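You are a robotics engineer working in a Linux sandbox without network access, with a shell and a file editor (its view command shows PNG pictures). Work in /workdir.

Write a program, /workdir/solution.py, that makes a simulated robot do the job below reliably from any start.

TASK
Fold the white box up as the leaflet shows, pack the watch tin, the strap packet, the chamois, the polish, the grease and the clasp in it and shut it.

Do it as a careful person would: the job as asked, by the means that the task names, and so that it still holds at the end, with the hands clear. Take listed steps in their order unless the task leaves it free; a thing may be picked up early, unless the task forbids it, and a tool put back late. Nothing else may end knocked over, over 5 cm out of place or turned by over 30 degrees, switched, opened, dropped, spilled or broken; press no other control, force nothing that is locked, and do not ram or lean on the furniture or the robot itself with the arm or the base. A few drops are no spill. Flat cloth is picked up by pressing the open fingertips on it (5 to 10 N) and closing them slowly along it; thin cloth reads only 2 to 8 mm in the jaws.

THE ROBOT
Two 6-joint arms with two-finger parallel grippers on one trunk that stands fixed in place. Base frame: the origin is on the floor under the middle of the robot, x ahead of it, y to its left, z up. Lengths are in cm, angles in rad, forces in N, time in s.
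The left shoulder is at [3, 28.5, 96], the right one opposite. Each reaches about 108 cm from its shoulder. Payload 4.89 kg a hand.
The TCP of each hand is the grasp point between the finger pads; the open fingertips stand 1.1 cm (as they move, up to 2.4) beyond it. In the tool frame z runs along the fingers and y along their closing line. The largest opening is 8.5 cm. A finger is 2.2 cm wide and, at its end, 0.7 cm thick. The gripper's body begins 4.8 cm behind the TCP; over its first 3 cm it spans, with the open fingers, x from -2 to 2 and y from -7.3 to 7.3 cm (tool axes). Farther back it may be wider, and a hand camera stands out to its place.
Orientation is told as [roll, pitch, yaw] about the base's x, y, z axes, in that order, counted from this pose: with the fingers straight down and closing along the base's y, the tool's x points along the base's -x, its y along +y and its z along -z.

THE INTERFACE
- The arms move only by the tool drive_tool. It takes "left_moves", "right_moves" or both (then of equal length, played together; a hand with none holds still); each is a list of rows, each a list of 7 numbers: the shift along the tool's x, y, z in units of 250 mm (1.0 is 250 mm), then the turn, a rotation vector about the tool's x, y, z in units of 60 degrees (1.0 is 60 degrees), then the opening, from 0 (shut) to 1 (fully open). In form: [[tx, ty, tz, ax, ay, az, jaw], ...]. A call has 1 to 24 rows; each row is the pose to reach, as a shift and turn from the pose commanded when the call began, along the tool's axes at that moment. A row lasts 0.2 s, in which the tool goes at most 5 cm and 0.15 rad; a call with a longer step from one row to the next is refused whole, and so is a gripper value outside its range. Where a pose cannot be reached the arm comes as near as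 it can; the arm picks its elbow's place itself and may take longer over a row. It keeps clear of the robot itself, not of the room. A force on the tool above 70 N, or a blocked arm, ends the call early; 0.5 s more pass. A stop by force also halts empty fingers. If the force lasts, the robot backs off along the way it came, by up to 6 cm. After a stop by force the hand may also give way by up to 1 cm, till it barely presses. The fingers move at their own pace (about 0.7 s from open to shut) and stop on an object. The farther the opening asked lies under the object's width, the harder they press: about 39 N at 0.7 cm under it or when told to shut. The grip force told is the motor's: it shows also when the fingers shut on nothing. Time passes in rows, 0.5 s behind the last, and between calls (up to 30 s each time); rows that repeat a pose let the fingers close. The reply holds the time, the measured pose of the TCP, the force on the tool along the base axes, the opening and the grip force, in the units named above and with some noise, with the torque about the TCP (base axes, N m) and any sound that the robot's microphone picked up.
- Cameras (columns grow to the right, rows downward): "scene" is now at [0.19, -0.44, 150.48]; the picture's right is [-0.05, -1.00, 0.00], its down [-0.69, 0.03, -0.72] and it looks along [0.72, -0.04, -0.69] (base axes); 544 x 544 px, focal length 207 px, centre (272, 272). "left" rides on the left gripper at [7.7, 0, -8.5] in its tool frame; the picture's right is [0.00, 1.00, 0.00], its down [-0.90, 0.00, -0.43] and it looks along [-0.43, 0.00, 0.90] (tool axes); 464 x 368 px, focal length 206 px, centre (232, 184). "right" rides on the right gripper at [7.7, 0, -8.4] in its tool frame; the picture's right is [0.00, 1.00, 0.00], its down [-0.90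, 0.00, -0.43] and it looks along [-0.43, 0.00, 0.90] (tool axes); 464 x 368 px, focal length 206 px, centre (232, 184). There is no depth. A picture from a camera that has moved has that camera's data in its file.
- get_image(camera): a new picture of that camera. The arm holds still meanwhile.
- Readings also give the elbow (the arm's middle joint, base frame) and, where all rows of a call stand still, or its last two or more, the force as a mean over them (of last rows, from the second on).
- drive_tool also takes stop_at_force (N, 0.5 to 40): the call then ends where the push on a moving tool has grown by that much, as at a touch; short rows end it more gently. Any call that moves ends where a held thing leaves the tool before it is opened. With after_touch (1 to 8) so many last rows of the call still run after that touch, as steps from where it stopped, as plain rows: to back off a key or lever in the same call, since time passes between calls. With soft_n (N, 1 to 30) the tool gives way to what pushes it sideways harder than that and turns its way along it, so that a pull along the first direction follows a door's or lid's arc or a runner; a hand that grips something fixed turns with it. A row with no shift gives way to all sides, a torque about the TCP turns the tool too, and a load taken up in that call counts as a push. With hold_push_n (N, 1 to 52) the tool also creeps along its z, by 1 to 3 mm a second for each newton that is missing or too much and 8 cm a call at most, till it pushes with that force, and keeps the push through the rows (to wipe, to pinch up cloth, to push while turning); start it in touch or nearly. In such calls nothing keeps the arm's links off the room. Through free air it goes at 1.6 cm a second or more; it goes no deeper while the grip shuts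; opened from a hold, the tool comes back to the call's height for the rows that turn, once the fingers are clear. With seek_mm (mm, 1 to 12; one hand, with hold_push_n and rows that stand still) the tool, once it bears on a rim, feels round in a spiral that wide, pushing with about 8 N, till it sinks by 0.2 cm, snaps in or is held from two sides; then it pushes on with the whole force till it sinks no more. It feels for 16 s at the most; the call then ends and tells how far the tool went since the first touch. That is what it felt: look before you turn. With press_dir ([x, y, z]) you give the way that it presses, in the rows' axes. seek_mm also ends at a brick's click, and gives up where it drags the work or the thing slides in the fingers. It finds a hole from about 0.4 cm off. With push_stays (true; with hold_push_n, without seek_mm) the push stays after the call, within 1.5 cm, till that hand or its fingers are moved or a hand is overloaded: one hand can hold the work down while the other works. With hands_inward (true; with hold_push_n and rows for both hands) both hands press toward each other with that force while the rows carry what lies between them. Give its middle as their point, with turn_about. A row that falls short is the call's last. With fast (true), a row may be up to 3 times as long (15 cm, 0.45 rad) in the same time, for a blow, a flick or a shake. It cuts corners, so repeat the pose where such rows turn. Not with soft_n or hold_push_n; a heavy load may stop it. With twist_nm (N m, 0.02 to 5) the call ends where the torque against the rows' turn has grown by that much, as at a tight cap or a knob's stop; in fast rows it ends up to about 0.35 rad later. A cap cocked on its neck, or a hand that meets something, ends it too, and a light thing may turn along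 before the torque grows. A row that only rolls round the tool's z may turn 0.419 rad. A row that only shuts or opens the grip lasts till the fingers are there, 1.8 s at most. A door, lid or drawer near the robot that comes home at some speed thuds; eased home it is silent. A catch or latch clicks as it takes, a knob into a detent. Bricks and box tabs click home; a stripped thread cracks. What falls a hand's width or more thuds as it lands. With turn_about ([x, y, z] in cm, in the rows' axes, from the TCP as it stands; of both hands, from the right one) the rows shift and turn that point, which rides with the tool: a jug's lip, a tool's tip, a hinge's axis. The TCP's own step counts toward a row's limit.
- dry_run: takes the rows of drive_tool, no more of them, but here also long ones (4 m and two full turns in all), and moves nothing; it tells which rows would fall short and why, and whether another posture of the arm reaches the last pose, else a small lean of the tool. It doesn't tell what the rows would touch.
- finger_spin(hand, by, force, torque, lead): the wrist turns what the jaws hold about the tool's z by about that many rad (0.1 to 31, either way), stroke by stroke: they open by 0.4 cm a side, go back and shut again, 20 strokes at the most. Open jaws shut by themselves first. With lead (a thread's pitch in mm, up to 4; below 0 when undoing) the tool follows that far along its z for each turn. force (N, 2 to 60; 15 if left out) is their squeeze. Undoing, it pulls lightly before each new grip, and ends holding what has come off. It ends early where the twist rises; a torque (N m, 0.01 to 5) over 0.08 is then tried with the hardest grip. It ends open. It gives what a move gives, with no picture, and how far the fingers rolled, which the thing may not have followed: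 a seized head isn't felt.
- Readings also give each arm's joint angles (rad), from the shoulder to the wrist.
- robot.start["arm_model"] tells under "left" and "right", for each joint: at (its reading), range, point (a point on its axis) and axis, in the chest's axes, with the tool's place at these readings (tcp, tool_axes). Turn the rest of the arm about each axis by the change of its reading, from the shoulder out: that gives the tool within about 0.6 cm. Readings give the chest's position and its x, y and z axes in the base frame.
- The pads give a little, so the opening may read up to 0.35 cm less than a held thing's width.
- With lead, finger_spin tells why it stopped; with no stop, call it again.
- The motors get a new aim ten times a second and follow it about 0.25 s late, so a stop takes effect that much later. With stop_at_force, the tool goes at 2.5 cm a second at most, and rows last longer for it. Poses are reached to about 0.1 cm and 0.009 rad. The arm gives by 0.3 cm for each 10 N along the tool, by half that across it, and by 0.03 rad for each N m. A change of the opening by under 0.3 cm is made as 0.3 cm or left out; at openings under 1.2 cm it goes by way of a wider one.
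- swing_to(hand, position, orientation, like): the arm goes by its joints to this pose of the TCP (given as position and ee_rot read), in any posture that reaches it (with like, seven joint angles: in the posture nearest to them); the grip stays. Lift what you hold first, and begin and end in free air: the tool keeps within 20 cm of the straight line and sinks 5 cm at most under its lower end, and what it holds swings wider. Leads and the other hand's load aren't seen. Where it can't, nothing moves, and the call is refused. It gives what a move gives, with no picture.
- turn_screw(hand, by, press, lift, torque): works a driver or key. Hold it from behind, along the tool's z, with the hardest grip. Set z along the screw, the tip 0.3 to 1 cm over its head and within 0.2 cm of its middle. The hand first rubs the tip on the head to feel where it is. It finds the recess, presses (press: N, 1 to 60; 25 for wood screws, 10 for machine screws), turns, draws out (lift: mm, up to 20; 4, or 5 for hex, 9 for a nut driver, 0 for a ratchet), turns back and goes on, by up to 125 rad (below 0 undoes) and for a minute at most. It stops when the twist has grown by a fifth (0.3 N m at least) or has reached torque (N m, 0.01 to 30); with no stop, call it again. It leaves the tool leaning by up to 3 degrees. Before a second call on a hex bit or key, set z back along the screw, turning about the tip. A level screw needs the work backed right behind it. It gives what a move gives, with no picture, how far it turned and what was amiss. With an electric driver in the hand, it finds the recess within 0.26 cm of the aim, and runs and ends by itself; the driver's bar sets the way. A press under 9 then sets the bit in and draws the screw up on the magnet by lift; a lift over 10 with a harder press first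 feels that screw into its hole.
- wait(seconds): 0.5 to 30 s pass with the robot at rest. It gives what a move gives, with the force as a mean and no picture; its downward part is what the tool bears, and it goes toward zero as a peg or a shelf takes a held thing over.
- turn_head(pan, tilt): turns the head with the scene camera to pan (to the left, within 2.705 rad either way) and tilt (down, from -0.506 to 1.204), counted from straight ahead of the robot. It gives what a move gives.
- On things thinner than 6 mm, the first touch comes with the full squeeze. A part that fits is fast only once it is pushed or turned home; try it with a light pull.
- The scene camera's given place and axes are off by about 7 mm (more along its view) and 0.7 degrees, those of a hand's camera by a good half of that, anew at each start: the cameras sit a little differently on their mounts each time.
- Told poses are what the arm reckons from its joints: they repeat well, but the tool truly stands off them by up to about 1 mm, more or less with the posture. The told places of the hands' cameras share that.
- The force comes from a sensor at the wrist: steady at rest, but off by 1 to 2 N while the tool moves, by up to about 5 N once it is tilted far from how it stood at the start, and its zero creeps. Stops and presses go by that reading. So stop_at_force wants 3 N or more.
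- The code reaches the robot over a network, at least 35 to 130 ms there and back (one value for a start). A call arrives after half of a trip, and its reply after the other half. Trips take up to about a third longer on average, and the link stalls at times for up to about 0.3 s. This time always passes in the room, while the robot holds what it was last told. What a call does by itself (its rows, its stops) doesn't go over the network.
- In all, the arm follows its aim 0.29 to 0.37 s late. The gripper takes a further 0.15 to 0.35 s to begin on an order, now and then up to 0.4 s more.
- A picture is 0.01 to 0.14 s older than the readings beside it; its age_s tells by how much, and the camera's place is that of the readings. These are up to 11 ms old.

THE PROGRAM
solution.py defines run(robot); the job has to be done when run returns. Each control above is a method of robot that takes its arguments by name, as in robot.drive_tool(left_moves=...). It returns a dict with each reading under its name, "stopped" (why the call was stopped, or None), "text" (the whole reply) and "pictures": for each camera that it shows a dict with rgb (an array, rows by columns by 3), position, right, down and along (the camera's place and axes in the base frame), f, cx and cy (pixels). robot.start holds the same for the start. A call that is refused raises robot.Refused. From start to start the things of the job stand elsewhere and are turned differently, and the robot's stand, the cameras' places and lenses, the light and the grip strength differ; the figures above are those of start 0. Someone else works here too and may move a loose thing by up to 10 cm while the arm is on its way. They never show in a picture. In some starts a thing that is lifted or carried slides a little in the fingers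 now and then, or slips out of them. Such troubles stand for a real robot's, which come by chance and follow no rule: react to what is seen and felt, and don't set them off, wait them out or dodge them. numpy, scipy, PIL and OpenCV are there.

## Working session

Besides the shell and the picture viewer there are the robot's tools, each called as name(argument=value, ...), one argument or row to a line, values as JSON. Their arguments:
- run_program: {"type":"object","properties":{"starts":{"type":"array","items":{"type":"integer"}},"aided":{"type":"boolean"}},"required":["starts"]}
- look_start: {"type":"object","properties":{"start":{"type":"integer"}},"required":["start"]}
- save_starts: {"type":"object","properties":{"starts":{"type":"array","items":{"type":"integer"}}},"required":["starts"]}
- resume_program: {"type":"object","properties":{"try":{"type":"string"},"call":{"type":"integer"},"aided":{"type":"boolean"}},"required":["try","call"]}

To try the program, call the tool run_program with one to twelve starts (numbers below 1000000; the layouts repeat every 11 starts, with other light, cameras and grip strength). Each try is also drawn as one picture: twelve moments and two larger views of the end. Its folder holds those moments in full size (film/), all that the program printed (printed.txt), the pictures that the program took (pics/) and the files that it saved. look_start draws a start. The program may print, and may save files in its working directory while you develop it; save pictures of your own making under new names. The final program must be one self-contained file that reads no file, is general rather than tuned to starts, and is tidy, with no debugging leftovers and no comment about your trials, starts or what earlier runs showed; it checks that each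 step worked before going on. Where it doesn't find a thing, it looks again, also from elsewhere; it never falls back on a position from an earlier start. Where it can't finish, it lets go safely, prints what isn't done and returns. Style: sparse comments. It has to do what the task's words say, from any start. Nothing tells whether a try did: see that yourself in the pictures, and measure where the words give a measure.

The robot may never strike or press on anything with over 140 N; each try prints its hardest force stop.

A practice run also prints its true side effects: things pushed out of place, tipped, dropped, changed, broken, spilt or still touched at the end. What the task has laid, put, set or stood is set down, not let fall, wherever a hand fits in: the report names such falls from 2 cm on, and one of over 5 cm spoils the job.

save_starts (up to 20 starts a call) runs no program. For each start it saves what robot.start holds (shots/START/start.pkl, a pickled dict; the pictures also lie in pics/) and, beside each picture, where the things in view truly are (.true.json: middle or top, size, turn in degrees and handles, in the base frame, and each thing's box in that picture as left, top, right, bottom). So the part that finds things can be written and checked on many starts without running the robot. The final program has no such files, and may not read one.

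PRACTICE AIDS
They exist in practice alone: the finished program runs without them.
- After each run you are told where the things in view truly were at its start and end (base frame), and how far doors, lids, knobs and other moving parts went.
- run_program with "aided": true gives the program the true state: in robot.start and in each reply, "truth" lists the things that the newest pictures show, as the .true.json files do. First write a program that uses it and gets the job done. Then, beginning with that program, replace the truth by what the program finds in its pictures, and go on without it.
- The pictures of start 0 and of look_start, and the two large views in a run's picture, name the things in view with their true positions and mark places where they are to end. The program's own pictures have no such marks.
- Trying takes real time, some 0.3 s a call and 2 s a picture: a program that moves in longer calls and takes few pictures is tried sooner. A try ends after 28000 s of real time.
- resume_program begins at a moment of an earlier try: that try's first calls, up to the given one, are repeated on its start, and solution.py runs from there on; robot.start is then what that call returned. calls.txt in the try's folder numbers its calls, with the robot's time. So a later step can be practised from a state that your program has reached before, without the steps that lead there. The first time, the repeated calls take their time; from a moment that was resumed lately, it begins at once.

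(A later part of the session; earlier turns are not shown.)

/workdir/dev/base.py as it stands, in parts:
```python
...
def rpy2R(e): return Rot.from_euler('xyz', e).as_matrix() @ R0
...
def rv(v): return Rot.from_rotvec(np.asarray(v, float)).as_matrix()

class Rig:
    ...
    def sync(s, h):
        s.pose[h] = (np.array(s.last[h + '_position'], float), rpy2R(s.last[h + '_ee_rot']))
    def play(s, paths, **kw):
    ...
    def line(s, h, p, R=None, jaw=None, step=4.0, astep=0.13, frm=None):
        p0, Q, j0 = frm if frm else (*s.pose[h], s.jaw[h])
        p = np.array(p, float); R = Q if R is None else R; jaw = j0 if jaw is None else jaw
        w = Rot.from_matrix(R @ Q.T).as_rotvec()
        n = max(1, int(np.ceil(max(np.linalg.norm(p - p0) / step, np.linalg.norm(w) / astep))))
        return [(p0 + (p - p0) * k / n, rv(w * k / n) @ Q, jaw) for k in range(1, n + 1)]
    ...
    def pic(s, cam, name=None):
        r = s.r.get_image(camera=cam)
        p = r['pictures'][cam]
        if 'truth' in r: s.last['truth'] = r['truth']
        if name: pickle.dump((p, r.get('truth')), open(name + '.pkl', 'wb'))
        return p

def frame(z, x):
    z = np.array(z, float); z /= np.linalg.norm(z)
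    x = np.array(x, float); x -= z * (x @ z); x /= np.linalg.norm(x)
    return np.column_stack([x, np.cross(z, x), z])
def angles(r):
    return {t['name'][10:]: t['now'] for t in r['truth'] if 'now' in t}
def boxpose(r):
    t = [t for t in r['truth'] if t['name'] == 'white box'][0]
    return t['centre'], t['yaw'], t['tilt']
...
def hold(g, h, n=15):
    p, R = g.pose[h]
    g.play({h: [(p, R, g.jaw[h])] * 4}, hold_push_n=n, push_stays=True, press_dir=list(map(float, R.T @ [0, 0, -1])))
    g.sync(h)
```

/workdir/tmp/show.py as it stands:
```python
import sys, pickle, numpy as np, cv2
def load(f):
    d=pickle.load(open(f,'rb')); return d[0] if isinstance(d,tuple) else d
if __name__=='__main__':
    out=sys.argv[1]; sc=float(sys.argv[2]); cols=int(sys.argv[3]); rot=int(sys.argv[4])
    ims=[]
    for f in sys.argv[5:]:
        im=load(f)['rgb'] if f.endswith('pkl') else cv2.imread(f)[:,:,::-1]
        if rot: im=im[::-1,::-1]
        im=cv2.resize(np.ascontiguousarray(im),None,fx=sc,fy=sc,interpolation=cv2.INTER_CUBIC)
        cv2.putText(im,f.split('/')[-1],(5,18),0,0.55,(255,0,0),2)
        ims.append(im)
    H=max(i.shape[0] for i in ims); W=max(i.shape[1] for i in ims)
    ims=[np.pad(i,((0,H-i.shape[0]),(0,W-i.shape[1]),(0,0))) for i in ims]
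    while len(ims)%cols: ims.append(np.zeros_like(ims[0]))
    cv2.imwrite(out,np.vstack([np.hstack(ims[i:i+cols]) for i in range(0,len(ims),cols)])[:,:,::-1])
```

View /workdir/tmp/m.png

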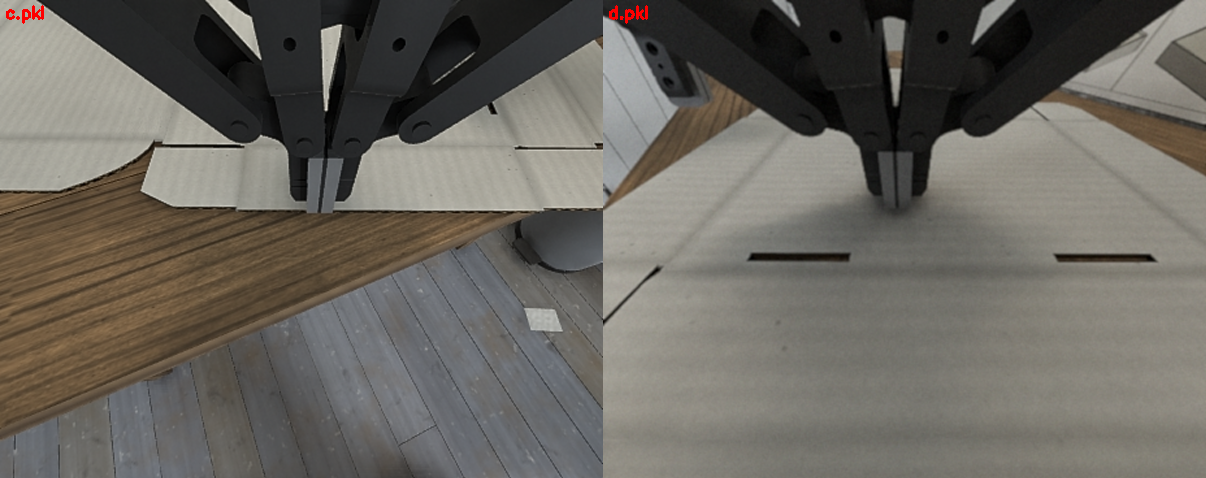

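```bash
cd /workdir; cat runs/006_start0/calls.txt | head -12;  cat > dev/t1.py <<'E'
def run(robot):
    g = Rig(robot)
    c, yaw = [76.0,-7.0], -23.0
    B = rv([0,0,np.radians(yaw)]); O = np.array([c[0], c[1], 74.0])
    W = lambda p: O + B @ np.array(p, float)
    def tcp(tip, R): return W(tip) - R[:,2]*2.4
    Rl = B @ frame([0,0,-1],[-1,0,0])
    def r2(tag):
        r=g.last; tip=B.T@(np.array(r['left_position'])+Rl[:,2]*2.4-O)
        print(tag, np.round(tip,2), np.round(B.T@r['left_contact_force'],1), r['left_torque'], boxpose(r), {k: v for k, v in angles(r).items() if abs(v) > 0.5})
    r2('start')
    p = g.pose['left'][0]
    g.play({'left':[(p,Rl,0)]*4}, hold_push_n=6, press_dir=[-1,0,0]); g.sync('left'); r2('push')
    for k in range(8):
        p = g.pose['left'][0]
        g.play({'left':[(p+[0,0,0.1*i],Rl,0) for i in (1,2,3)]}, hold_push_n=6 if k<4 else 3, press_dir=[-1,0,0]); g.sync('left'); r2('lift')
    g.pic('left','c'); g.pic('right','d')
E
cat dev/base.py dev/t1.py > solution.py
```

```text
1 2.9 s drive_tool
2 3.9 s drive_tool
3 5.7 s drive_tool
4 7.1 s drive_tool
5 8.2 s drive_tool
6 10.3 s drive_tool
7 11.1 s drive_tool
8 14.2 s drive_tool
9 14.3 s get_image
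10 14.4 s get_image
11 15.2 s drive_tool
12 16.1 s drive_tool
```

resume_program(
  try="006_start0",
  call=11,
  aided=true,
)

```text
start 0: the program ran to its end; ended at 27 s after 11 calls; force stops 0; side effects: post box is still touched; picture: runs/007_start0/film.png
truly, at the start (base frame, cm): white box middle [75.9, -7.0, 74.1], turned -23.0 degrees; watch tin middle [98.1, -51.0, 75.1], turned 47.0 degrees; white box inside top [76.0, -6.9, 74.3], turned -23.0 degrees; strap packet middle [82.6, -52.8, 74.9], turned 75.0 degrees; chamois middle [81.9, 33.1, 74.8], turned 13.0 degrees; polish middle [77.0, -35.9, 74.9], turned -19.0 degrees; grease middle [93.8, 29.4, 74.9], turned 21.0 degrees; clasp middle [66.9, 22.6, 74.8], turned -130.0 degrees; white box left back ear middle [68.6, 8.0, 74.1], turned to 0.0 degrees (shut 90.0, open 0.0); white box left lid wing middle [73.7, 17.7, 74.1], turned to 0.0 degrees (shut 90.0, open 0.0); white box lid middle [84.3, 12.9, 74.1], turned to 0.0 degrees (shut 90.0, open 0.0); white box back wall middle [80.2, 3.2, 74.1], turned to -0.0 degrees (shut 90.0, open 0.0); white box left side middle [64.3, -2.2, 74.1], turned to 0.0 degrees (shut 90.0, open 0.0); white box lid flap middle [88.2, 22.3, 74.1], turned to 0.0 degrees (shut 90.0, open 0.0); white box right lid wing middle [95.1, 8.8, 74.1], turned to 0.0 degrees (shut 90.0, open 0.0); white box right back ear middle [91.8, -1.7, 74.1], turned to 0.0 degrees (shut 90.0, open 0.0)
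truly, at the end (base frame, cm): white box middle [76.1, -7.1, 74.1], turned -23.0 degrees; white box inside top [76.2, -7.0, 74.3], turned -23.0 degrees; clasp middle [66.9, 22.6, 74.8], turned -130.0 degrees; white box left side middle [64.5, -2.2, 74.2], turned to 1.3 degrees (shut 90.0, open 0.0); white box front wall middle [71.7, -17.3, 74.2], turned to 0.0 degrees (shut 90.0, open 0.0); white box left back ear middle [68.9, 8.0, 74.2], turned to 0.0 degrees (shut 90.0, open 0.0); white box wall top middle [70.6, -19.8, 74.2], turned to -0.0 degrees (shut 90.0, open 0.0); white box inner wall middle [69.6, -22.3, 74.2], turned to -0.0 degrees (shut 90.0, open 0.0); white box left front ear middle [60.1, -12.5, 74.2], turned to 0.0 degrees (shut 90.0, open 0.0); white box right side middle [87.6, -12.1, 74.2], turned to 0.0 degrees (shut 90.0, open 0.0); white box back wall middle [80.5, 3.1, 74.1], turned to 0.0 degrees (shut 90.0, open 0.0); white box left lid wing middle [74.1, 17.6, 74.2], turned to 0.0 degrees (shut 90.0, open 0.0); white box right back ear middle [92.0, -1.9, 74.2], turned to 0.0 degrees (shut 90.0, open 0.0); white box lid middle [84.6, 12.8, 74.1], turned to -0.0 degrees (shut 90.0, open 0.0); white box lid flap middle [88.6, 22.1, 74.1], turned to 0.0 degrees (shut 90.0, open 0.0); leaflet middle [108.5, -10.7, 87.3], turned -91.0 degrees
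truly, parts that move: white box left back ear turns from 90 (shut) to 0 (open) degrees: 0 at the start, 0 to 0 on the way, 0 at the end; white box left lid wing turns from 90 (shut) to 0 (open) degrees: 0 at the start, 0 to 0 on the way, 0 at the end; white box lid turns from 90 (shut) to 0 (open) degrees: 0 at the start, 0 to 0 on the way, -0 at the end; white box back wall turns from 90 (shut) to 0 (open) degrees: -0 at the start, -0 to -0 on the way, 0 at the end; white box left side turns from 90 (shut) to 0 (open) degrees: 0 at the start, 0 to 2 on the way, 1.3 at the end; white box lid flap turns from 90 (shut) to 0 (open) degrees: 0 at the start, 0 to 0 on the way, 0 at the end; white box right lid wing turns from 90 (shut) to 0 (open) degrees: 0 at the start, 0 to 0 on the way, 0 at the end; white box right back ear turns from 90 (shut) to 0 (open) degrees: 0 at the start, 0 to 0 on the way, 0 at the end
start [-1.611e+01  3.950e+00  1.000e-02] [-0.9 -0.2  0.1] [-0.01, 0.02, 0.0] ([76.0, -7.0, 74.1], -23.0, 0) {}
push [-1.607e+01  3.970e+00 -1.000e-02] [-5.9  1.1  2.4] [0.07, 0.1, 0.01] ([76.0, -7.1, 74.1], -23.0, 0) {}
lift [-16.06   3.98   0.15] [-4.3  1.1 -1.3] [0.06, 0.14, 0.0] ([76.0, -7.1, 74.1], -23.0, 0) {'left side': 2.0}
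lift [-15.77   3.98   0.6 ] [-0.1  0.7 -0.5] [-0.09, 0.01, 0.0] ([76.1, -7.1, 74.1], -23.0, 0) {'left side': 1.3}
lift [-15.37   4.     0.89] [-0.3  0.1 -0.6] [-0.04, -0.03, -0.01] ([76.1, -7.1, 74.1], -23.0, 0) {'left side': 1.3}
lift [-14.86   3.94   1.12] [-0.1  0.4  0.2] [-0.06, 0.01, -0.01] ([76.1, -7.1, 74.1], -23.0, 0) {'left side': 1.3}
lift [-14.65   3.95   1.49] [ 0.4  0.3 -0.3] [-0.02, 0.08, 0.0] ([76.1, -7.1, 74.1], -23.0, 0) {'left side': 1.3}
lift [-14.36   3.96   1.81] [ 0.4  0.7 -0.1] [-0.08, 0.09, 0.0] ([76.1, -7.1, 74.1], -23.0, 0) {'left side': 1.3}
lift [-14.11   3.99   2.08] [ 0.3  0.4 -0.4] [-0.03, 0.04, 0.0] ([76.1, -7.1, 74.1], -23.0, 0) {'left side': 1.3}
lift [-13.84   3.96   2.37] [-0.1  0.3 -0.2] [-0.03, 0.01, -0.01] ([76.1, -7.1, 74.1], -23.0, 0) {'left side': 1.3}
```

```bash
cd /workdir; d=$(ls -d runs/* | tail -1); cat $d/printed.txt | head -12| cut -c1-300; python3 tmp/show.py tmp/m.png 1.3 2 1 $d/{c,d}.pkl
```

```text
start [-1.611e+01  3.950e+00  1.000e-02] [-0.9 -0.2  0.1] [-0.01, 0.02, 0.0] ([76.0, -7.0, 74.1], -23.0, 0) {}
push [-1.607e+01  3.970e+00 -1.000e-02] [-5.9  1.1  2.4] [0.07, 0.1, 0.01] ([76.0, -7.1, 74.1], -23.0, 0) {}
lift [-16.06   3.98   0.15] [-4.3  1.1 -1.3] [0.06, 0.14, 0.0] ([76.0, -7.1, 74.1], -23.0, 0) {'left side': 2.0}
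lift [-15.77   3.98   0.6 ] [-0.1  0.7 -0.5] [-0.09, 0.01, 0.0] ([76.1, -7.1, 74.1], -23.0, 0) {'left side': 1.3}
lift [-15.37   4.     0.89] [-0.3  0.1 -0.6] [-0.04, -0.03, -0.01] ([76.1, -7.1, 74.1], -23.0, 0) {'left side': 1.3}
lift [-14.86   3.94   1.12] [-0.1  0.4  0.2] [-0.06, 0.01, -0.01] ([76.1, -7.1, 74.1], -23.0, 0) {'left side': 1.3}
lift [-14.65   3.95   1.49] [ 0.4  0.3 -0.3] [-0.02, 0.08, 0.0] ([76.1, -7.1, 74.1], -23.0, 0) {'left side': 1.3}
lift [-14.36   3.96   1.81] [ 0.4  0.7 -0.1] [-0.08, 0.09, 0.0] ([76.1, -7.1, 74.1], -23.0, 0) {'left side': 1.3}
lift [-14.11   3.99   2.08] [ 0.3  0.4 -0.4] [-0.03, 0.04, 0.0] ([76.1, -7.1, 74.1], -23.0, 0) {'left side': 1.3}
lift [-13.84   3.96   2.37] [-0.1  0.3 -0.2] [-0.03, 0.01, -0.01] ([76.1, -7.1, 74.1], -23.0, 0) {'left side': 1.3}
```

```bash
cd /workdir; cat >> dev/base.py <<'E'
np.set_printoptions(suppress=True, precision=2, linewidth=200)
class Bx:
    def __init__(s, g):
        s.g = g; s.upd()
    def upd(s):
        c, yaw, _ = boxpose(s.g.last)
        s.B = rv([0, 0, np.radians(yaw)]); s.O = np.array([c[0], c[1], 74.0])
    def R(s, z, x): return s.B @ frame(z, x)
    def tcp(s, tip, R, L=2.4): return s.O + s.B @ np.array(tip, float) - R[:, 2] * L
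    def tip(s, h, L=2.4):
        r = s.g.last
        return s.B.T @ (np.array(r[h + '_position']) + rpy2R(r[h + '_ee_rot'])[:, 2] * L - s.O)
    def go(s, h, tip, R=None, jaw=None, step=4.0, L=2.4, **kw):
        R = s.g.pose[h][1] if R is None else R
        return s.g.go(h, s.tcp(tip, R, L), R, jaw, step, **kw)
    def rep(s, tag, h):
        r = s.g.last
        print(tag, r['t'], s.tip(h), 'F', np.round(s.B.T @ r[h + '_contact_force'], 1), boxpose(r), {k: v for k, v in angles(r).items() if abs(v) > 0.5}, [l for l in r['text'].split('\n') if 'sound' in l or 'hear' in l] or '')
E
cat > dev/t1.py <<'E'
def run(robot):
    g = Rig(robot); b = Bx(g)
    Rr = b.R([0,0.45,-1],[0,-1,0])
    Rl = b.R([0,0,-1],[-1,0,0])
    g.play({'right': g.line('right', b.tcp([2,0,3],Rr), Rr, 0), 'left': g.line('left', b.tcp([-17,0,3],Rl), Rl, 0)})
    b.go('right', [2,0,0.9])
    hold(g,'right',25); b.rep('hold','right')
    b.go('left', [-17,0,0.6])
    b.go('left', [-17,0,-1], step=0.2, stop_at_force=4); b.rep('touch','left')
    z0 = b.tip('left')[2]
    b.go('left', [-16.3,0,z0+0.03])
    p = g.pose['left'][0]
    g.play({'left':[(p,Rl,0)]*5}, hold_push_n=12, press_dir=[-1,0,0]); g.sync('left'); b.rep('push','left')
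    for k in range(5):
        p = g.pose['left'][0]
        g.play({'left':[(p+[0,0,0.15*i],Rl,0) for i in (1,2,3)]}, hold_push_n=12 if k<2 else 6, press_dir=[-1,0,0]); g.sync('left'); b.rep('lift','left')
    if angles(g.last)['left side']>10:
        for u,z in [(-14,1.8),(-13,1.8),(-12,1.8),(-11.4,1.8),(-13.5,1.8),(-11.4,2.5),(-10.4,2.5),(-12.5,2.5),(-10.4,3),(-9.4,3),(-12.5,3),(-9.4,3),(-8.6,3),(-12.5,3)]:
            b.go('left',[u,0,z],step=0.5); b.rep('fold','left')
    g.pic('left','c'); g.pic('right','d')
E
cat dev/base.py dev/t1.py > solution.py
```

```text
(no output)
```

run_program(
  starts=[0],
  aided=true,
)

```text
start 0: the program ran to its end; ended at 17 s after 14 calls; force stops 0; side effects: post box is still touched; picture: runs/008_start0/film.png
truly, at the start (base frame, cm): white box middle [75.9, -7.0, 74.1], turned -23.0 degrees; watch tin middle [98.1, -51.0, 75.1], turned 47.0 degrees; white box inside top [76.0, -6.9, 74.3], turned -23.0 degrees; strap packet middle [82.6, -52.8, 74.9], turned 75.0 degrees; chamois middle [81.9, 33.1, 74.8], turned 13.0 degrees; polish middle [77.0, -35.9, 74.9], turned -19.0 degrees; grease middle [93.8, 29.4, 74.9], turned 21.0 degrees; clasp middle [66.9, 22.6, 74.8], turned -130.0 degrees; white box left back ear middle [68.6, 8.0, 74.1], turned to 0.0 degrees (shut 90.0, open 0.0); white box left lid wing middle [73.7, 17.7, 74.1], turned to 0.0 degrees (shut 90.0, open 0.0); white box lid middle [84.3, 12.9, 74.1], turned to 0.0 degrees (shut 90.0, open 0.0); white box back wall middle [80.2, 3.2, 74.1], turned to -0.0 degrees (shut 90.0, open 0.0); white box left side middle [64.3, -2.2, 74.1], turned to 0.0 degrees (shut 90.0, open 0.0); white box lid flap middle [88.2,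 22.3, 74.1], turned to 0.0 degrees (shut 90.0, open 0.0); white box right lid wing middle [95.1, 8.8, 74.1], turned to 0.0 degrees (shut 90.0, open 0.0); white box right back ear middle [91.8, -1.7, 74.1], turned to 0.0 degrees (shut 90.0, open 0.0)
truly, at the end (base frame, cm): white box middle [76.4, -7.2, 74.1], turned -23.0 degrees; white box inside top [76.5, -7.1, 74.3], turned -23.0 degrees; polish middle [77.0, -35.9, 74.9], turned -19.0 degrees; grease middle [93.8, 29.4, 74.9], turned 21.0 degrees; clasp middle [66.9, 22.6, 74.8], turned -130.0 degrees; white box left side middle [64.8, -2.4, 74.2], turned to 0.8 degrees (shut 90.0, open 0.0); white box front wall middle [72.2, -17.4, 74.2], turned to 0.0 degrees (shut 90.0, open 0.0); white box right side middle [88.0, -12.0, 74.2], turned to 0.0 degrees (shut 90.0, open 0.0); white box left back ear middle [69.1, 7.8, 74.2], turned to 0.0 degrees (shut 90.0, open 0.0); white box left front ear middle [60.5, -12.8, 74.2], turned to 0.0 degrees (shut 90.0, open 0.0); white box back wall middle [80.7, 3.0, 74.1], turned to 0.0 degrees (shut 90.0, open 0.0); white box wall top middle [71.1, -20.0, 74.2], turned to -0.0 degrees (shut 90.0, open 0.0); white box inner wall middle [70.1, -22.4, 74.2], turned to -0.0 degrees (shut 90.0, open 0.0); white box right back ear middle [92.3, -1.9, 74.2], turned to 0.0 degrees (shut 90.0, open 0.0); white box left lid wing middle [74.2, 17.5, 74.2], turned to 0.0 degrees (shut 90.0, open 0.0); white box lid middle [84.8, 12.8, 74.1], turned to -0.0 degrees (shut 90.0, open 0.0)
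truly, parts that move: white box left back ear turns from 90 (shut) to 0 (open) degrees: 0 at the start, 0 to 0 on the way, 0 at the end; white box left lid wing turns from 90 (shut) to 0 (open) degrees: 0 at the start, 0 to 0 on the way, 0 at the end; white box lid turns from 90 (shut) to 0 (open) degrees: 0 at the start, 0 to 0 on the way, -0 at the end; white box back wall turns from 90 (shut) to 0 (open) degrees: -0 at the start, -0 to -0 on the way, 0 at the end; white box left side turns from 90 (shut) to 0 (open) degrees: 0 at the start, 0 to 2.8 on the way, 0.8 at the end; white box lid flap turns from 90 (shut) to 0 (open) degrees: 0 at the start, 0 to 0 on the way, 0 at the end; white box right lid wing turns from 90 (shut) to 0 (open) degrees: 0 at the start, 0 to 0 on the way, 0 at the end; white box right back ear turns from 90 (shut) to 0 (open) degrees: 0 at the start, 0 to 0 on the way, 0 at the end
hold 5.6 [ 2.01 -0.04  0.74] F [-5.3 -2.4 23.4] ([75.9, -7.0, 74.1], -23.0, 0) {} 
STOPPED stopped in row 6 (left hand): the force on the tool changed by as much
touch 8.2 [-17.09   0.01  -0.08] F [1.4 0.  1.9] ([75.9, -7.0, 74.1], -23.0, 0) {} 
push 10.7 [-15.75   0.01  -0.04] F [-9.   0.6  1.1] ([76.2, -7.1, 74.1], -23.0, 0) {} 
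lift 12.0 [-15.61  -0.     0.22] F [-8.8  2.1 -0.9] ([76.3, -7.2, 74.1], -23.0, 0) {'left side': 2.8} 
lift 13.2 [-15.21   0.03   0.83] F [ 0.   0.4 -0.4] ([76.4, -7.2, 74.1], -23.0, 0) {'left side': 0.8} 
lift 14.5 [-14.71   0.03   1.31] F [ 0.   0.2 -0.3] ([76.4, -7.2, 74.1], -23.0, 0) {'left side': 0.8} 
lift 15.8 [-14.24  -0.01   1.73] F [ 0.1  0.3 -0.2] ([76.4, -7.2, 74.1], -23.0, 0) {'left side': 0.8} 
lift 17.1 [-13.75   0.01   2.15] F [ 0.  -0.1 -0.1] ([76.4, -7.2, 74.1], -23.0, 0) {'left side': 0.8}
```

```bash
cd /workdir; d=$(ls -d runs/* | tail -1); cat $d/printed.txt | head -8| cut -c1-300; python3 tmp/show.py tmp/m.png 1.3 2 1 $d/{c,d}.pkl
```

```text
hold 5.6 [ 2.01 -0.04  0.74] F [-5.3 -2.4 23.4] ([75.9, -7.0, 74.1], -23.0, 0) {} 
STOPPED stopped in row 6 (left hand): the force on the tool changed by as much
touch 8.2 [-17.09   0.01  -0.08] F [1.4 0.  1.9] ([75.9, -7.0, 74.1], -23.0, 0) {} 
push 10.7 [-15.75   0.01  -0.04] F [-9.   0.6  1.1] ([76.2, -7.1, 74.1], -23.0, 0) {} 
lift 12.0 [-15.61  -0.     0.22] F [-8.8  2.1 -0.9] ([76.3, -7.2, 74.1], -23.0, 0) {'left side': 2.8} 
lift 13.2 [-15.21   0.03   0.83] F [ 0.   0.4 -0.4] ([76.4, -7.2, 74.1], -23.0, 0) {'left side': 0.8} 
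lift 14.5 [-14.71   0.03   1.31] F [ 0.   0.2 -0.3] ([76.4, -7.2, 74.1], -23.0, 0) {'left side': 0.8} 
lift 15.8 [-14.24  -0.01   1.73] F [ 0.1  0.3 -0.2] ([76.4, -7.2, 74.1], -23.0, 0) {'left side': 0.8} 
```

```bash
cd /workdir; cat > dev/t1.py <<'E'
def run(robot):
    g = Rig(robot); b = Bx(g)
    Rr = b.R([0,0,-1],[-1,0,0])
    Rl = b.R([0.7,0,-1],[-1,0,0])
    g.go('left',[50,25,95],Rl,0)
    b.go('right',[2,0,3],Rr,1,L=1.1)
    b.go('right',[2,0,0.5],L=1.1)
    b.go('right',[2,0,-1],L=1.1, step=0.2, stop_at_force=4); b.rep('touch','right')
    p = g.pose['right'][0]
    g.play({'right':[(p,Rr,1)]*3+[(p-b.B@[0.5*i,0,0],Rr,1) for i in range(1,21)]}, hold_push_n=8); g.sync('right'); b.rep('drag','right')
    g.go('right', g.pose['right'][0]+[0,0,4])
    b.upd()
    Rr = b.R([0,0.45,-1],[0,-1,0])
    b.go('right',[2,-2,4],Rr,0)
    b.go('right',[2,-2,0.9])
    hold(g,'right',25); b.rep('hold','right')
    b.go('left', [-19,-3,3]); b.go('left', [-19,-3,-2.5]); b.go('left', [-14.5,-3,-2.5],step=1)
    g.last=robot.wait(seconds=0.5); b.rep('zero','left')
    g.pic('left','c')
    for z in [-1.6,-1.2,-1.0,-0.8,-0.6,-0.4,-0.2,0,0.3,-1.2,0.3,0.7,1.1]:
        b.go('left',[-14.5,-3,z],step=0.3); g.last=robot.wait(seconds=0.5); b.rep('lift','left')
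    g.pic('left','d'); g.pic('right','e')
E
cat dev/base.py dev/t1.py > solution.py
```

```text
(no output)
```

run_program(
  starts=[0],
  aided=true,
)

```text
start 0: the program ran to its end; ended at 53 s after 42 calls; force stops 0; side effects: post box is still touched; post box left side is still touched; picture: runs/009_start0/film.png
truly, at the start (base frame, cm): white box middle [75.9, -7.0, 74.1], turned -23.0 degrees; watch tin middle [98.1, -51.0, 75.1], turned 47.0 degrees; white box inside top [76.0, -6.9, 74.3], turned -23.0 degrees; strap packet middle [82.6, -52.8, 74.9], turned 75.0 degrees; chamois middle [81.9, 33.1, 74.8], turned 13.0 degrees; polish middle [77.0, -35.9, 74.9], turned -19.0 degrees; grease middle [93.8, 29.4, 74.9], turned 21.0 degrees; clasp middle [66.9, 22.6, 74.8], turned -130.0 degrees; white box left back ear middle [68.6, 8.0, 74.1], turned to 0.0 degrees (shut 90.0, open 0.0); white box left lid wing middle [73.7, 17.7, 74.1], turned to 0.0 degrees (shut 90.0, open 0.0); white box lid middle [84.3, 12.9, 74.1], turned to 0.0 degrees (shut 90.0, open 0.0); white box back wall middle [80.2, 3.2, 74.1], turned to -0.0 degrees (shut 90.0, open 0.0); white box left side middle [64.3, -2.2, 74.1], turned to 0.0 degrees (shut 90.0, open 0.0); white box lid flap middle [88.2, 22.3, 74.1], turned to 0.0 degrees (shut 90.0, open 0.0); white box right lid wing middle [95.1, 8.8, 74.1], turned to 0.0 degrees (shut 90.0, open 0.0); white box right back ear middle [91.8, -1.7, 74.1], turned to 0.0 degrees (shut 90.0, open 0.0)
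truly, at the end (base frame, cm): white box middle [67.9, -3.4, 74.1], turned -26.0 degrees; white box inside top [68.0, -3.3, 74.3], turned -26.0 degrees; strap packet middle [82.6, -52.8, 74.9], turned 75.0 degrees; polish middle [77.0, -35.9, 74.9], turned -19.0 degrees; clasp middle [64.5, 23.7, 74.8], turned -116.0 degrees; white box left side middle [57.0, 2.0, 75.5], turned to 32.8 degrees (shut 90.0, open 0.0); white box front wall middle [63.0, -13.4, 74.2], turned to 0.0 degrees (shut 90.0, open 0.0); white box left front ear middle [52.0, -8.1, 75.5], turned to 0.0 degrees (shut 90.0, open 0.0); white box wall top middle [61.8, -15.8, 74.2], turned to -0.0 degrees (shut 90.0, open 0.0); white box right side middle [79.2, -9.0, 74.2], turned to 0.0 degrees (shut 90.0, open 0.0); white box right front ear middle [74.2, -19.1, 74.2], turned to 0.0 degrees (shut 90.0, open 0.0); white box inner wall middle [60.6, -18.2, 74.2], turned to -0.0 degrees (shut 90.0, open 0.0); white box back wall middle [72.9, 6.5, 74.1], turned to 0.0 degrees (shut 90.0, open 0.0); white box left back ear middle [61.9, 11.8, 75.4], turned to 0.0 degrees (shut 90.0, open 0.0); white box right back ear middle [84.1, 0.8, 74.2], turned to 0.0 degrees (shut 90.0, open 0.0); white box lid middle [77.6, 15.9, 74.1], turned to -0.0 degrees (shut 90.0, open 0.0)
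truly, parts that move: white box left back ear turns from 90 (shut) to 0 (open) degrees: 0 at the start, 0 to 0 on the way, 0 at the end; white box left lid wing turns from 90 (shut) to 0 (open) degrees: 0 at the start, 0 to 0 on the way, 0 at the end; white box lid turns from 90 (shut) to 0 (open) degrees: 0 at the start, 0 to 0 on the way, -0 at the end; white box back wall turns from 90 (shut) to 0 (open) degrees: -0 at the start, -0 to -0 on the way, 0 at the end; white box left side turns from 90 (shut) to 0 (open) degrees: 0 at the start, 0 to 32.8 on the way, 32.8 at the end; white box lid flap turns from 90 (shut) to 0 (open) degrees: 0 at the start, 0 to 0 on the way, 0 at the end; white box right lid wing turns from 90 (shut) to 0 (open) degrees: 0 at the start, 0 to 0 on the way, 0 at the end; white box right back ear turns from 90 (shut) to 0 (open) degrees: 0 at the start, 0 to 0 on the way, 0 at the end
STOPPED stopped in row 4 (right hand): the force on the tool changed by as muc
touch 7.2 [ 2.   -0.03 -0.95] F [ 0.3 -0.5  1.2] ([75.9, -7.0, 74.1], -23.0, 0) {} 
drag 12.5 [-7.81  0.04 -0.96] F [3.2 0.4 6.9] ([67.8, -3.5, 74.1], -26.0, 0) {} 
hold 19.0 [ 1.83 -2.09  0.74] F [-4.6 -4.1 24.3] ([67.8, -3.4, 74.1], -26.0, 0) {} 
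zero 25.0 [-14.62  -2.99  -2.52] F [-5.3  0.4  0.4] ([67.8, -3.4, 74.1], -26.0, 0) {} 
lift 27.6 [-14.54  -2.95  -1.66] F [-2.6  0.2 -3.7] ([67.9, -3.4, 74.1], -26.0, 0) {'left side': 10.4} 
lift 29.7 [-14.51  -2.92  -1.31] F [-2.8  0.5 -4.8] ([67.9, -3.4, 74.1], -26.0, 0) {'left side': 14.5} 
lift 31.6 [-14.5   -2.93  -1.02] F [-3.6  2.3 -4.4] ([67.9, -3.4, 74.1], -26.0, 0) {'left side': 16.5} 
lift 33.5 [-14.54  -2.94  -0.9 ] F [-2.4  0.8 -3.7] ([67.9, -3.4, 74.1], -26.0, 0) {'left side': 17.3} 
lift 35.5 [-14.51  -2.97  -0.66] F [-2.9  1.9 -4.7] ([67.9, -3.4, 74.1], -26.0, 0) {'left side': 19.9} 
lift 37.4 [-14.53  -2.98  -0.47] F [-3.1  0.3 -4.4] ([67.9, -3.4, 74.1], -26.0, 0) {'left side': 21.1} 
lift 39.3 [-14.49  -2.96  -0.33] F [-2.5  0.2 -3.9] ([67.9, -3.4, 74.1], -26.0, 0) {'left side': 22.7} 
lift 41.2 [-14.51  -2.96  -0.1 ] F [-3.4  0.1 -4.1] ([67.9, -3.4, 74.1], -26.0, 0) {'left side': 24.0} 
lift 43.2 [-14.56  -2.95   0.26] F [-2.   1.1 -0.2] ([67.9, -3.4, 74.1], -26.0, 0) {'left side': 26.5} 
lift 45.9 [-14.52  -2.94  -1.23] F [-1.7  0.2  0. ] ([67.9, -3.4, 74.1], -26.0, 0) {'left side': 14.3} 
lift 48.6 [-14.53  -2.97   0.17] F [-3.1  0.3 -0.3] ([67.9, -3.4, 74.1], -26.0, 0) {'left side': 26.2} 
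lift 50.7 [-14.55  -2.95   0.61] F [-2.   1.3 -3.2] ([67.9, -3.4, 74.1], -26.0, 0) {'left side': 29.5} 
lift 52.9 [-14.49  -2.9    0.99] F [-2.2  0.5 -4.5] ([67.9, -3.4, 74.1], -26.0, 0) {'left side': 32.8}
```

```bash
cd /workdir; d=$(ls -d runs/* | tail -1); cat $d/printed.txt | head -8| cut -c1-300; python3 tmp/show.py tmp/m.png 1.1 3 1 $d/{c,d,e}.pkl
```

```text
STOPPED stopped in row 4 (right hand): the force on the tool changed by as muc
touch 7.2 [ 2.   -0.03 -0.95] F [ 0.3 -0.5  1.2] ([75.9, -7.0, 74.1], -23.0, 0) {} 
drag 12.5 [-7.81  0.04 -0.96] F [3.2 0.4 6.9] ([67.8, -3.5, 74.1], -26.0, 0) {} 
hold 19.0 [ 1.83 -2.09  0.74] F [-4.6 -4.1 24.3] ([67.8, -3.4, 74.1], -26.0, 0) {} 
zero 25.0 [-14.62  -2.99  -2.52] F [-5.3  0.4  0.4] ([67.8, -3.4, 74.1], -26.0, 0) {} 
lift 27.6 [-14.54  -2.95  -1.66] F [-2.6  0.2 -3.7] ([67.9, -3.4, 74.1], -26.0, 0) {'left side': 10.4} 
lift 29.7 [-14.51  -2.92  -1.31] F [-2.8  0.5 -4.8] ([67.9, -3.4, 74.1], -26.0, 0) {'left side': 14.5} 
lift 31.6 [-14.5   -2.93  -1.02] F [-3.6  2.3 -4.4] ([67.9, -3.4, 74.1], -26.0, 0) {'left side': 16.5} 
```

View /workdir/tmp/m.png

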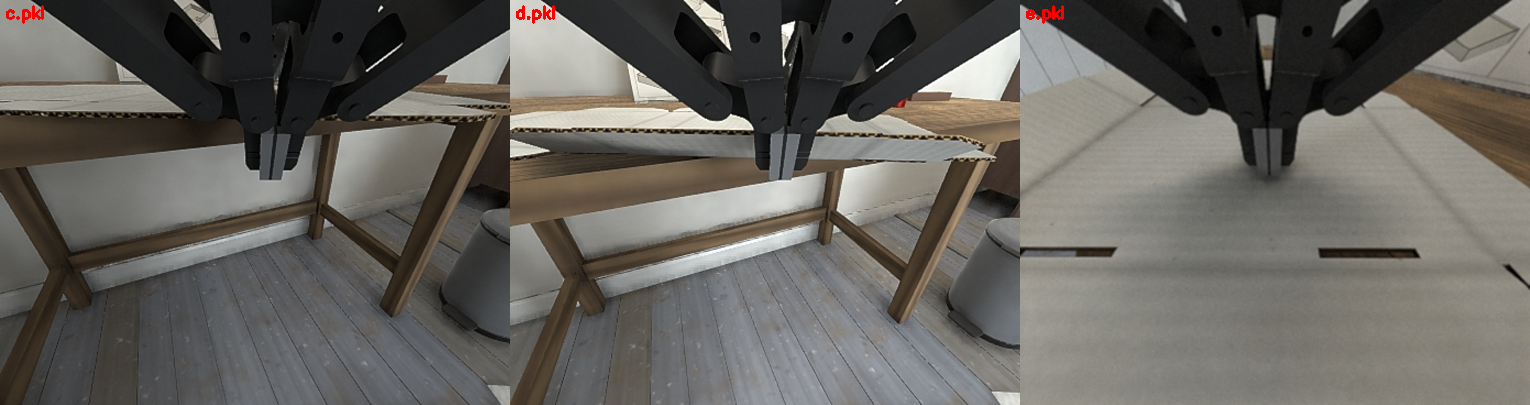

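```bash
cd /workdir; cat > dev/t1.py <<'E'
def run(robot):
    g = Rig(robot); b = Bx(g)
    yaw = boxpose(g.last)[1]
    var = {-23:'pad10', -17:'outer', -6:'pad6'}[int(yaw)]
    print(var)
    Rr = b.R([0,0.35,-1],[0,-1,0])
    if var=='outer':
        Rl = b.R([0,0,-1],[0,1,0]); jaw=0; L=2.4; off=-0.75; N=14
    else:
        Rl = b.R([0.06,0,-1],[0,1,0]); jaw=1; L=1.1; off=4.25; N=10 if var=='pad10' else 6
    g.play({'right': g.line('right', b.tcp([4,0,3],Rr), Rr, 0), 'left': g.line('left', b.tcp([-15.8+off,0,3],Rl,L), Rl, jaw)})
    b.go('right', [4,0,0.8])
    hold(g,'right',30); b.rep('hold','right')
    b.go('left', [-15.8+off,0,0.8],L=L)
    b.go('left', [-15.8+off,0,-1], step=0.2, stop_at_force=4,L=L); b.rep('touch','left')
    p = g.pose['left'][0]+b.B@[0.5,0,0.03]
    d = list(map(float,Rl.T@b.B@[1,0,0]))
    g.play({'left':[(p,Rl,jaw)]*5}, hold_push_n=N, press_dir=d); g.sync('left'); b.rep('push','left')
    for k in range(4):
        p = g.pose['left'][0]
        g.play({'left':[(p+[0,0,0.2*i],Rl,jaw) for i in (1,2,3)]}, hold_push_n=N if k<3 else 5, press_dir=d); g.sync('left'); b.rep('lift','left')
    g.pic('left','c'); g.pic('right','d')
    if angles(g.last)['left side']>10:
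        b.upd()
        t=b.tip('left'); b.go('left',t+[-1.5,0,0]); b.go('left',t+[-1.5,0,8]); b.rep('free','left')
        Rl=b.R([0.4,0,-1],[-1,0,0])
        b.go('left',[-18,0,7],Rl,0); b.go('left',[-18,0,0.6]); b.go('left',[-14,0,0.6]); b.rep('fold','left')
        for u,z in [(-13,1.8),(-15.5,1.0),(-13,1.8),(-11.4,2.2),(-15,1.5),(-11.4,2.2),(-9.8,2.5),(-13.5,2.2),(-9.8,2.7),(-8.6,2.7),(-12.5,2.7),(-8.6,2.7),(-7.6,2.5),(-9.5,3.5),(-12.5,3.5)]:
            b.go('left',[u,0,z],step=1); b.rep('fold','left')
        g.last=robot.wait(seconds=5); b.rep('w','left')
E
cat dev/base.py dev/t1.py > solution.py
```

```text
(no output)
```

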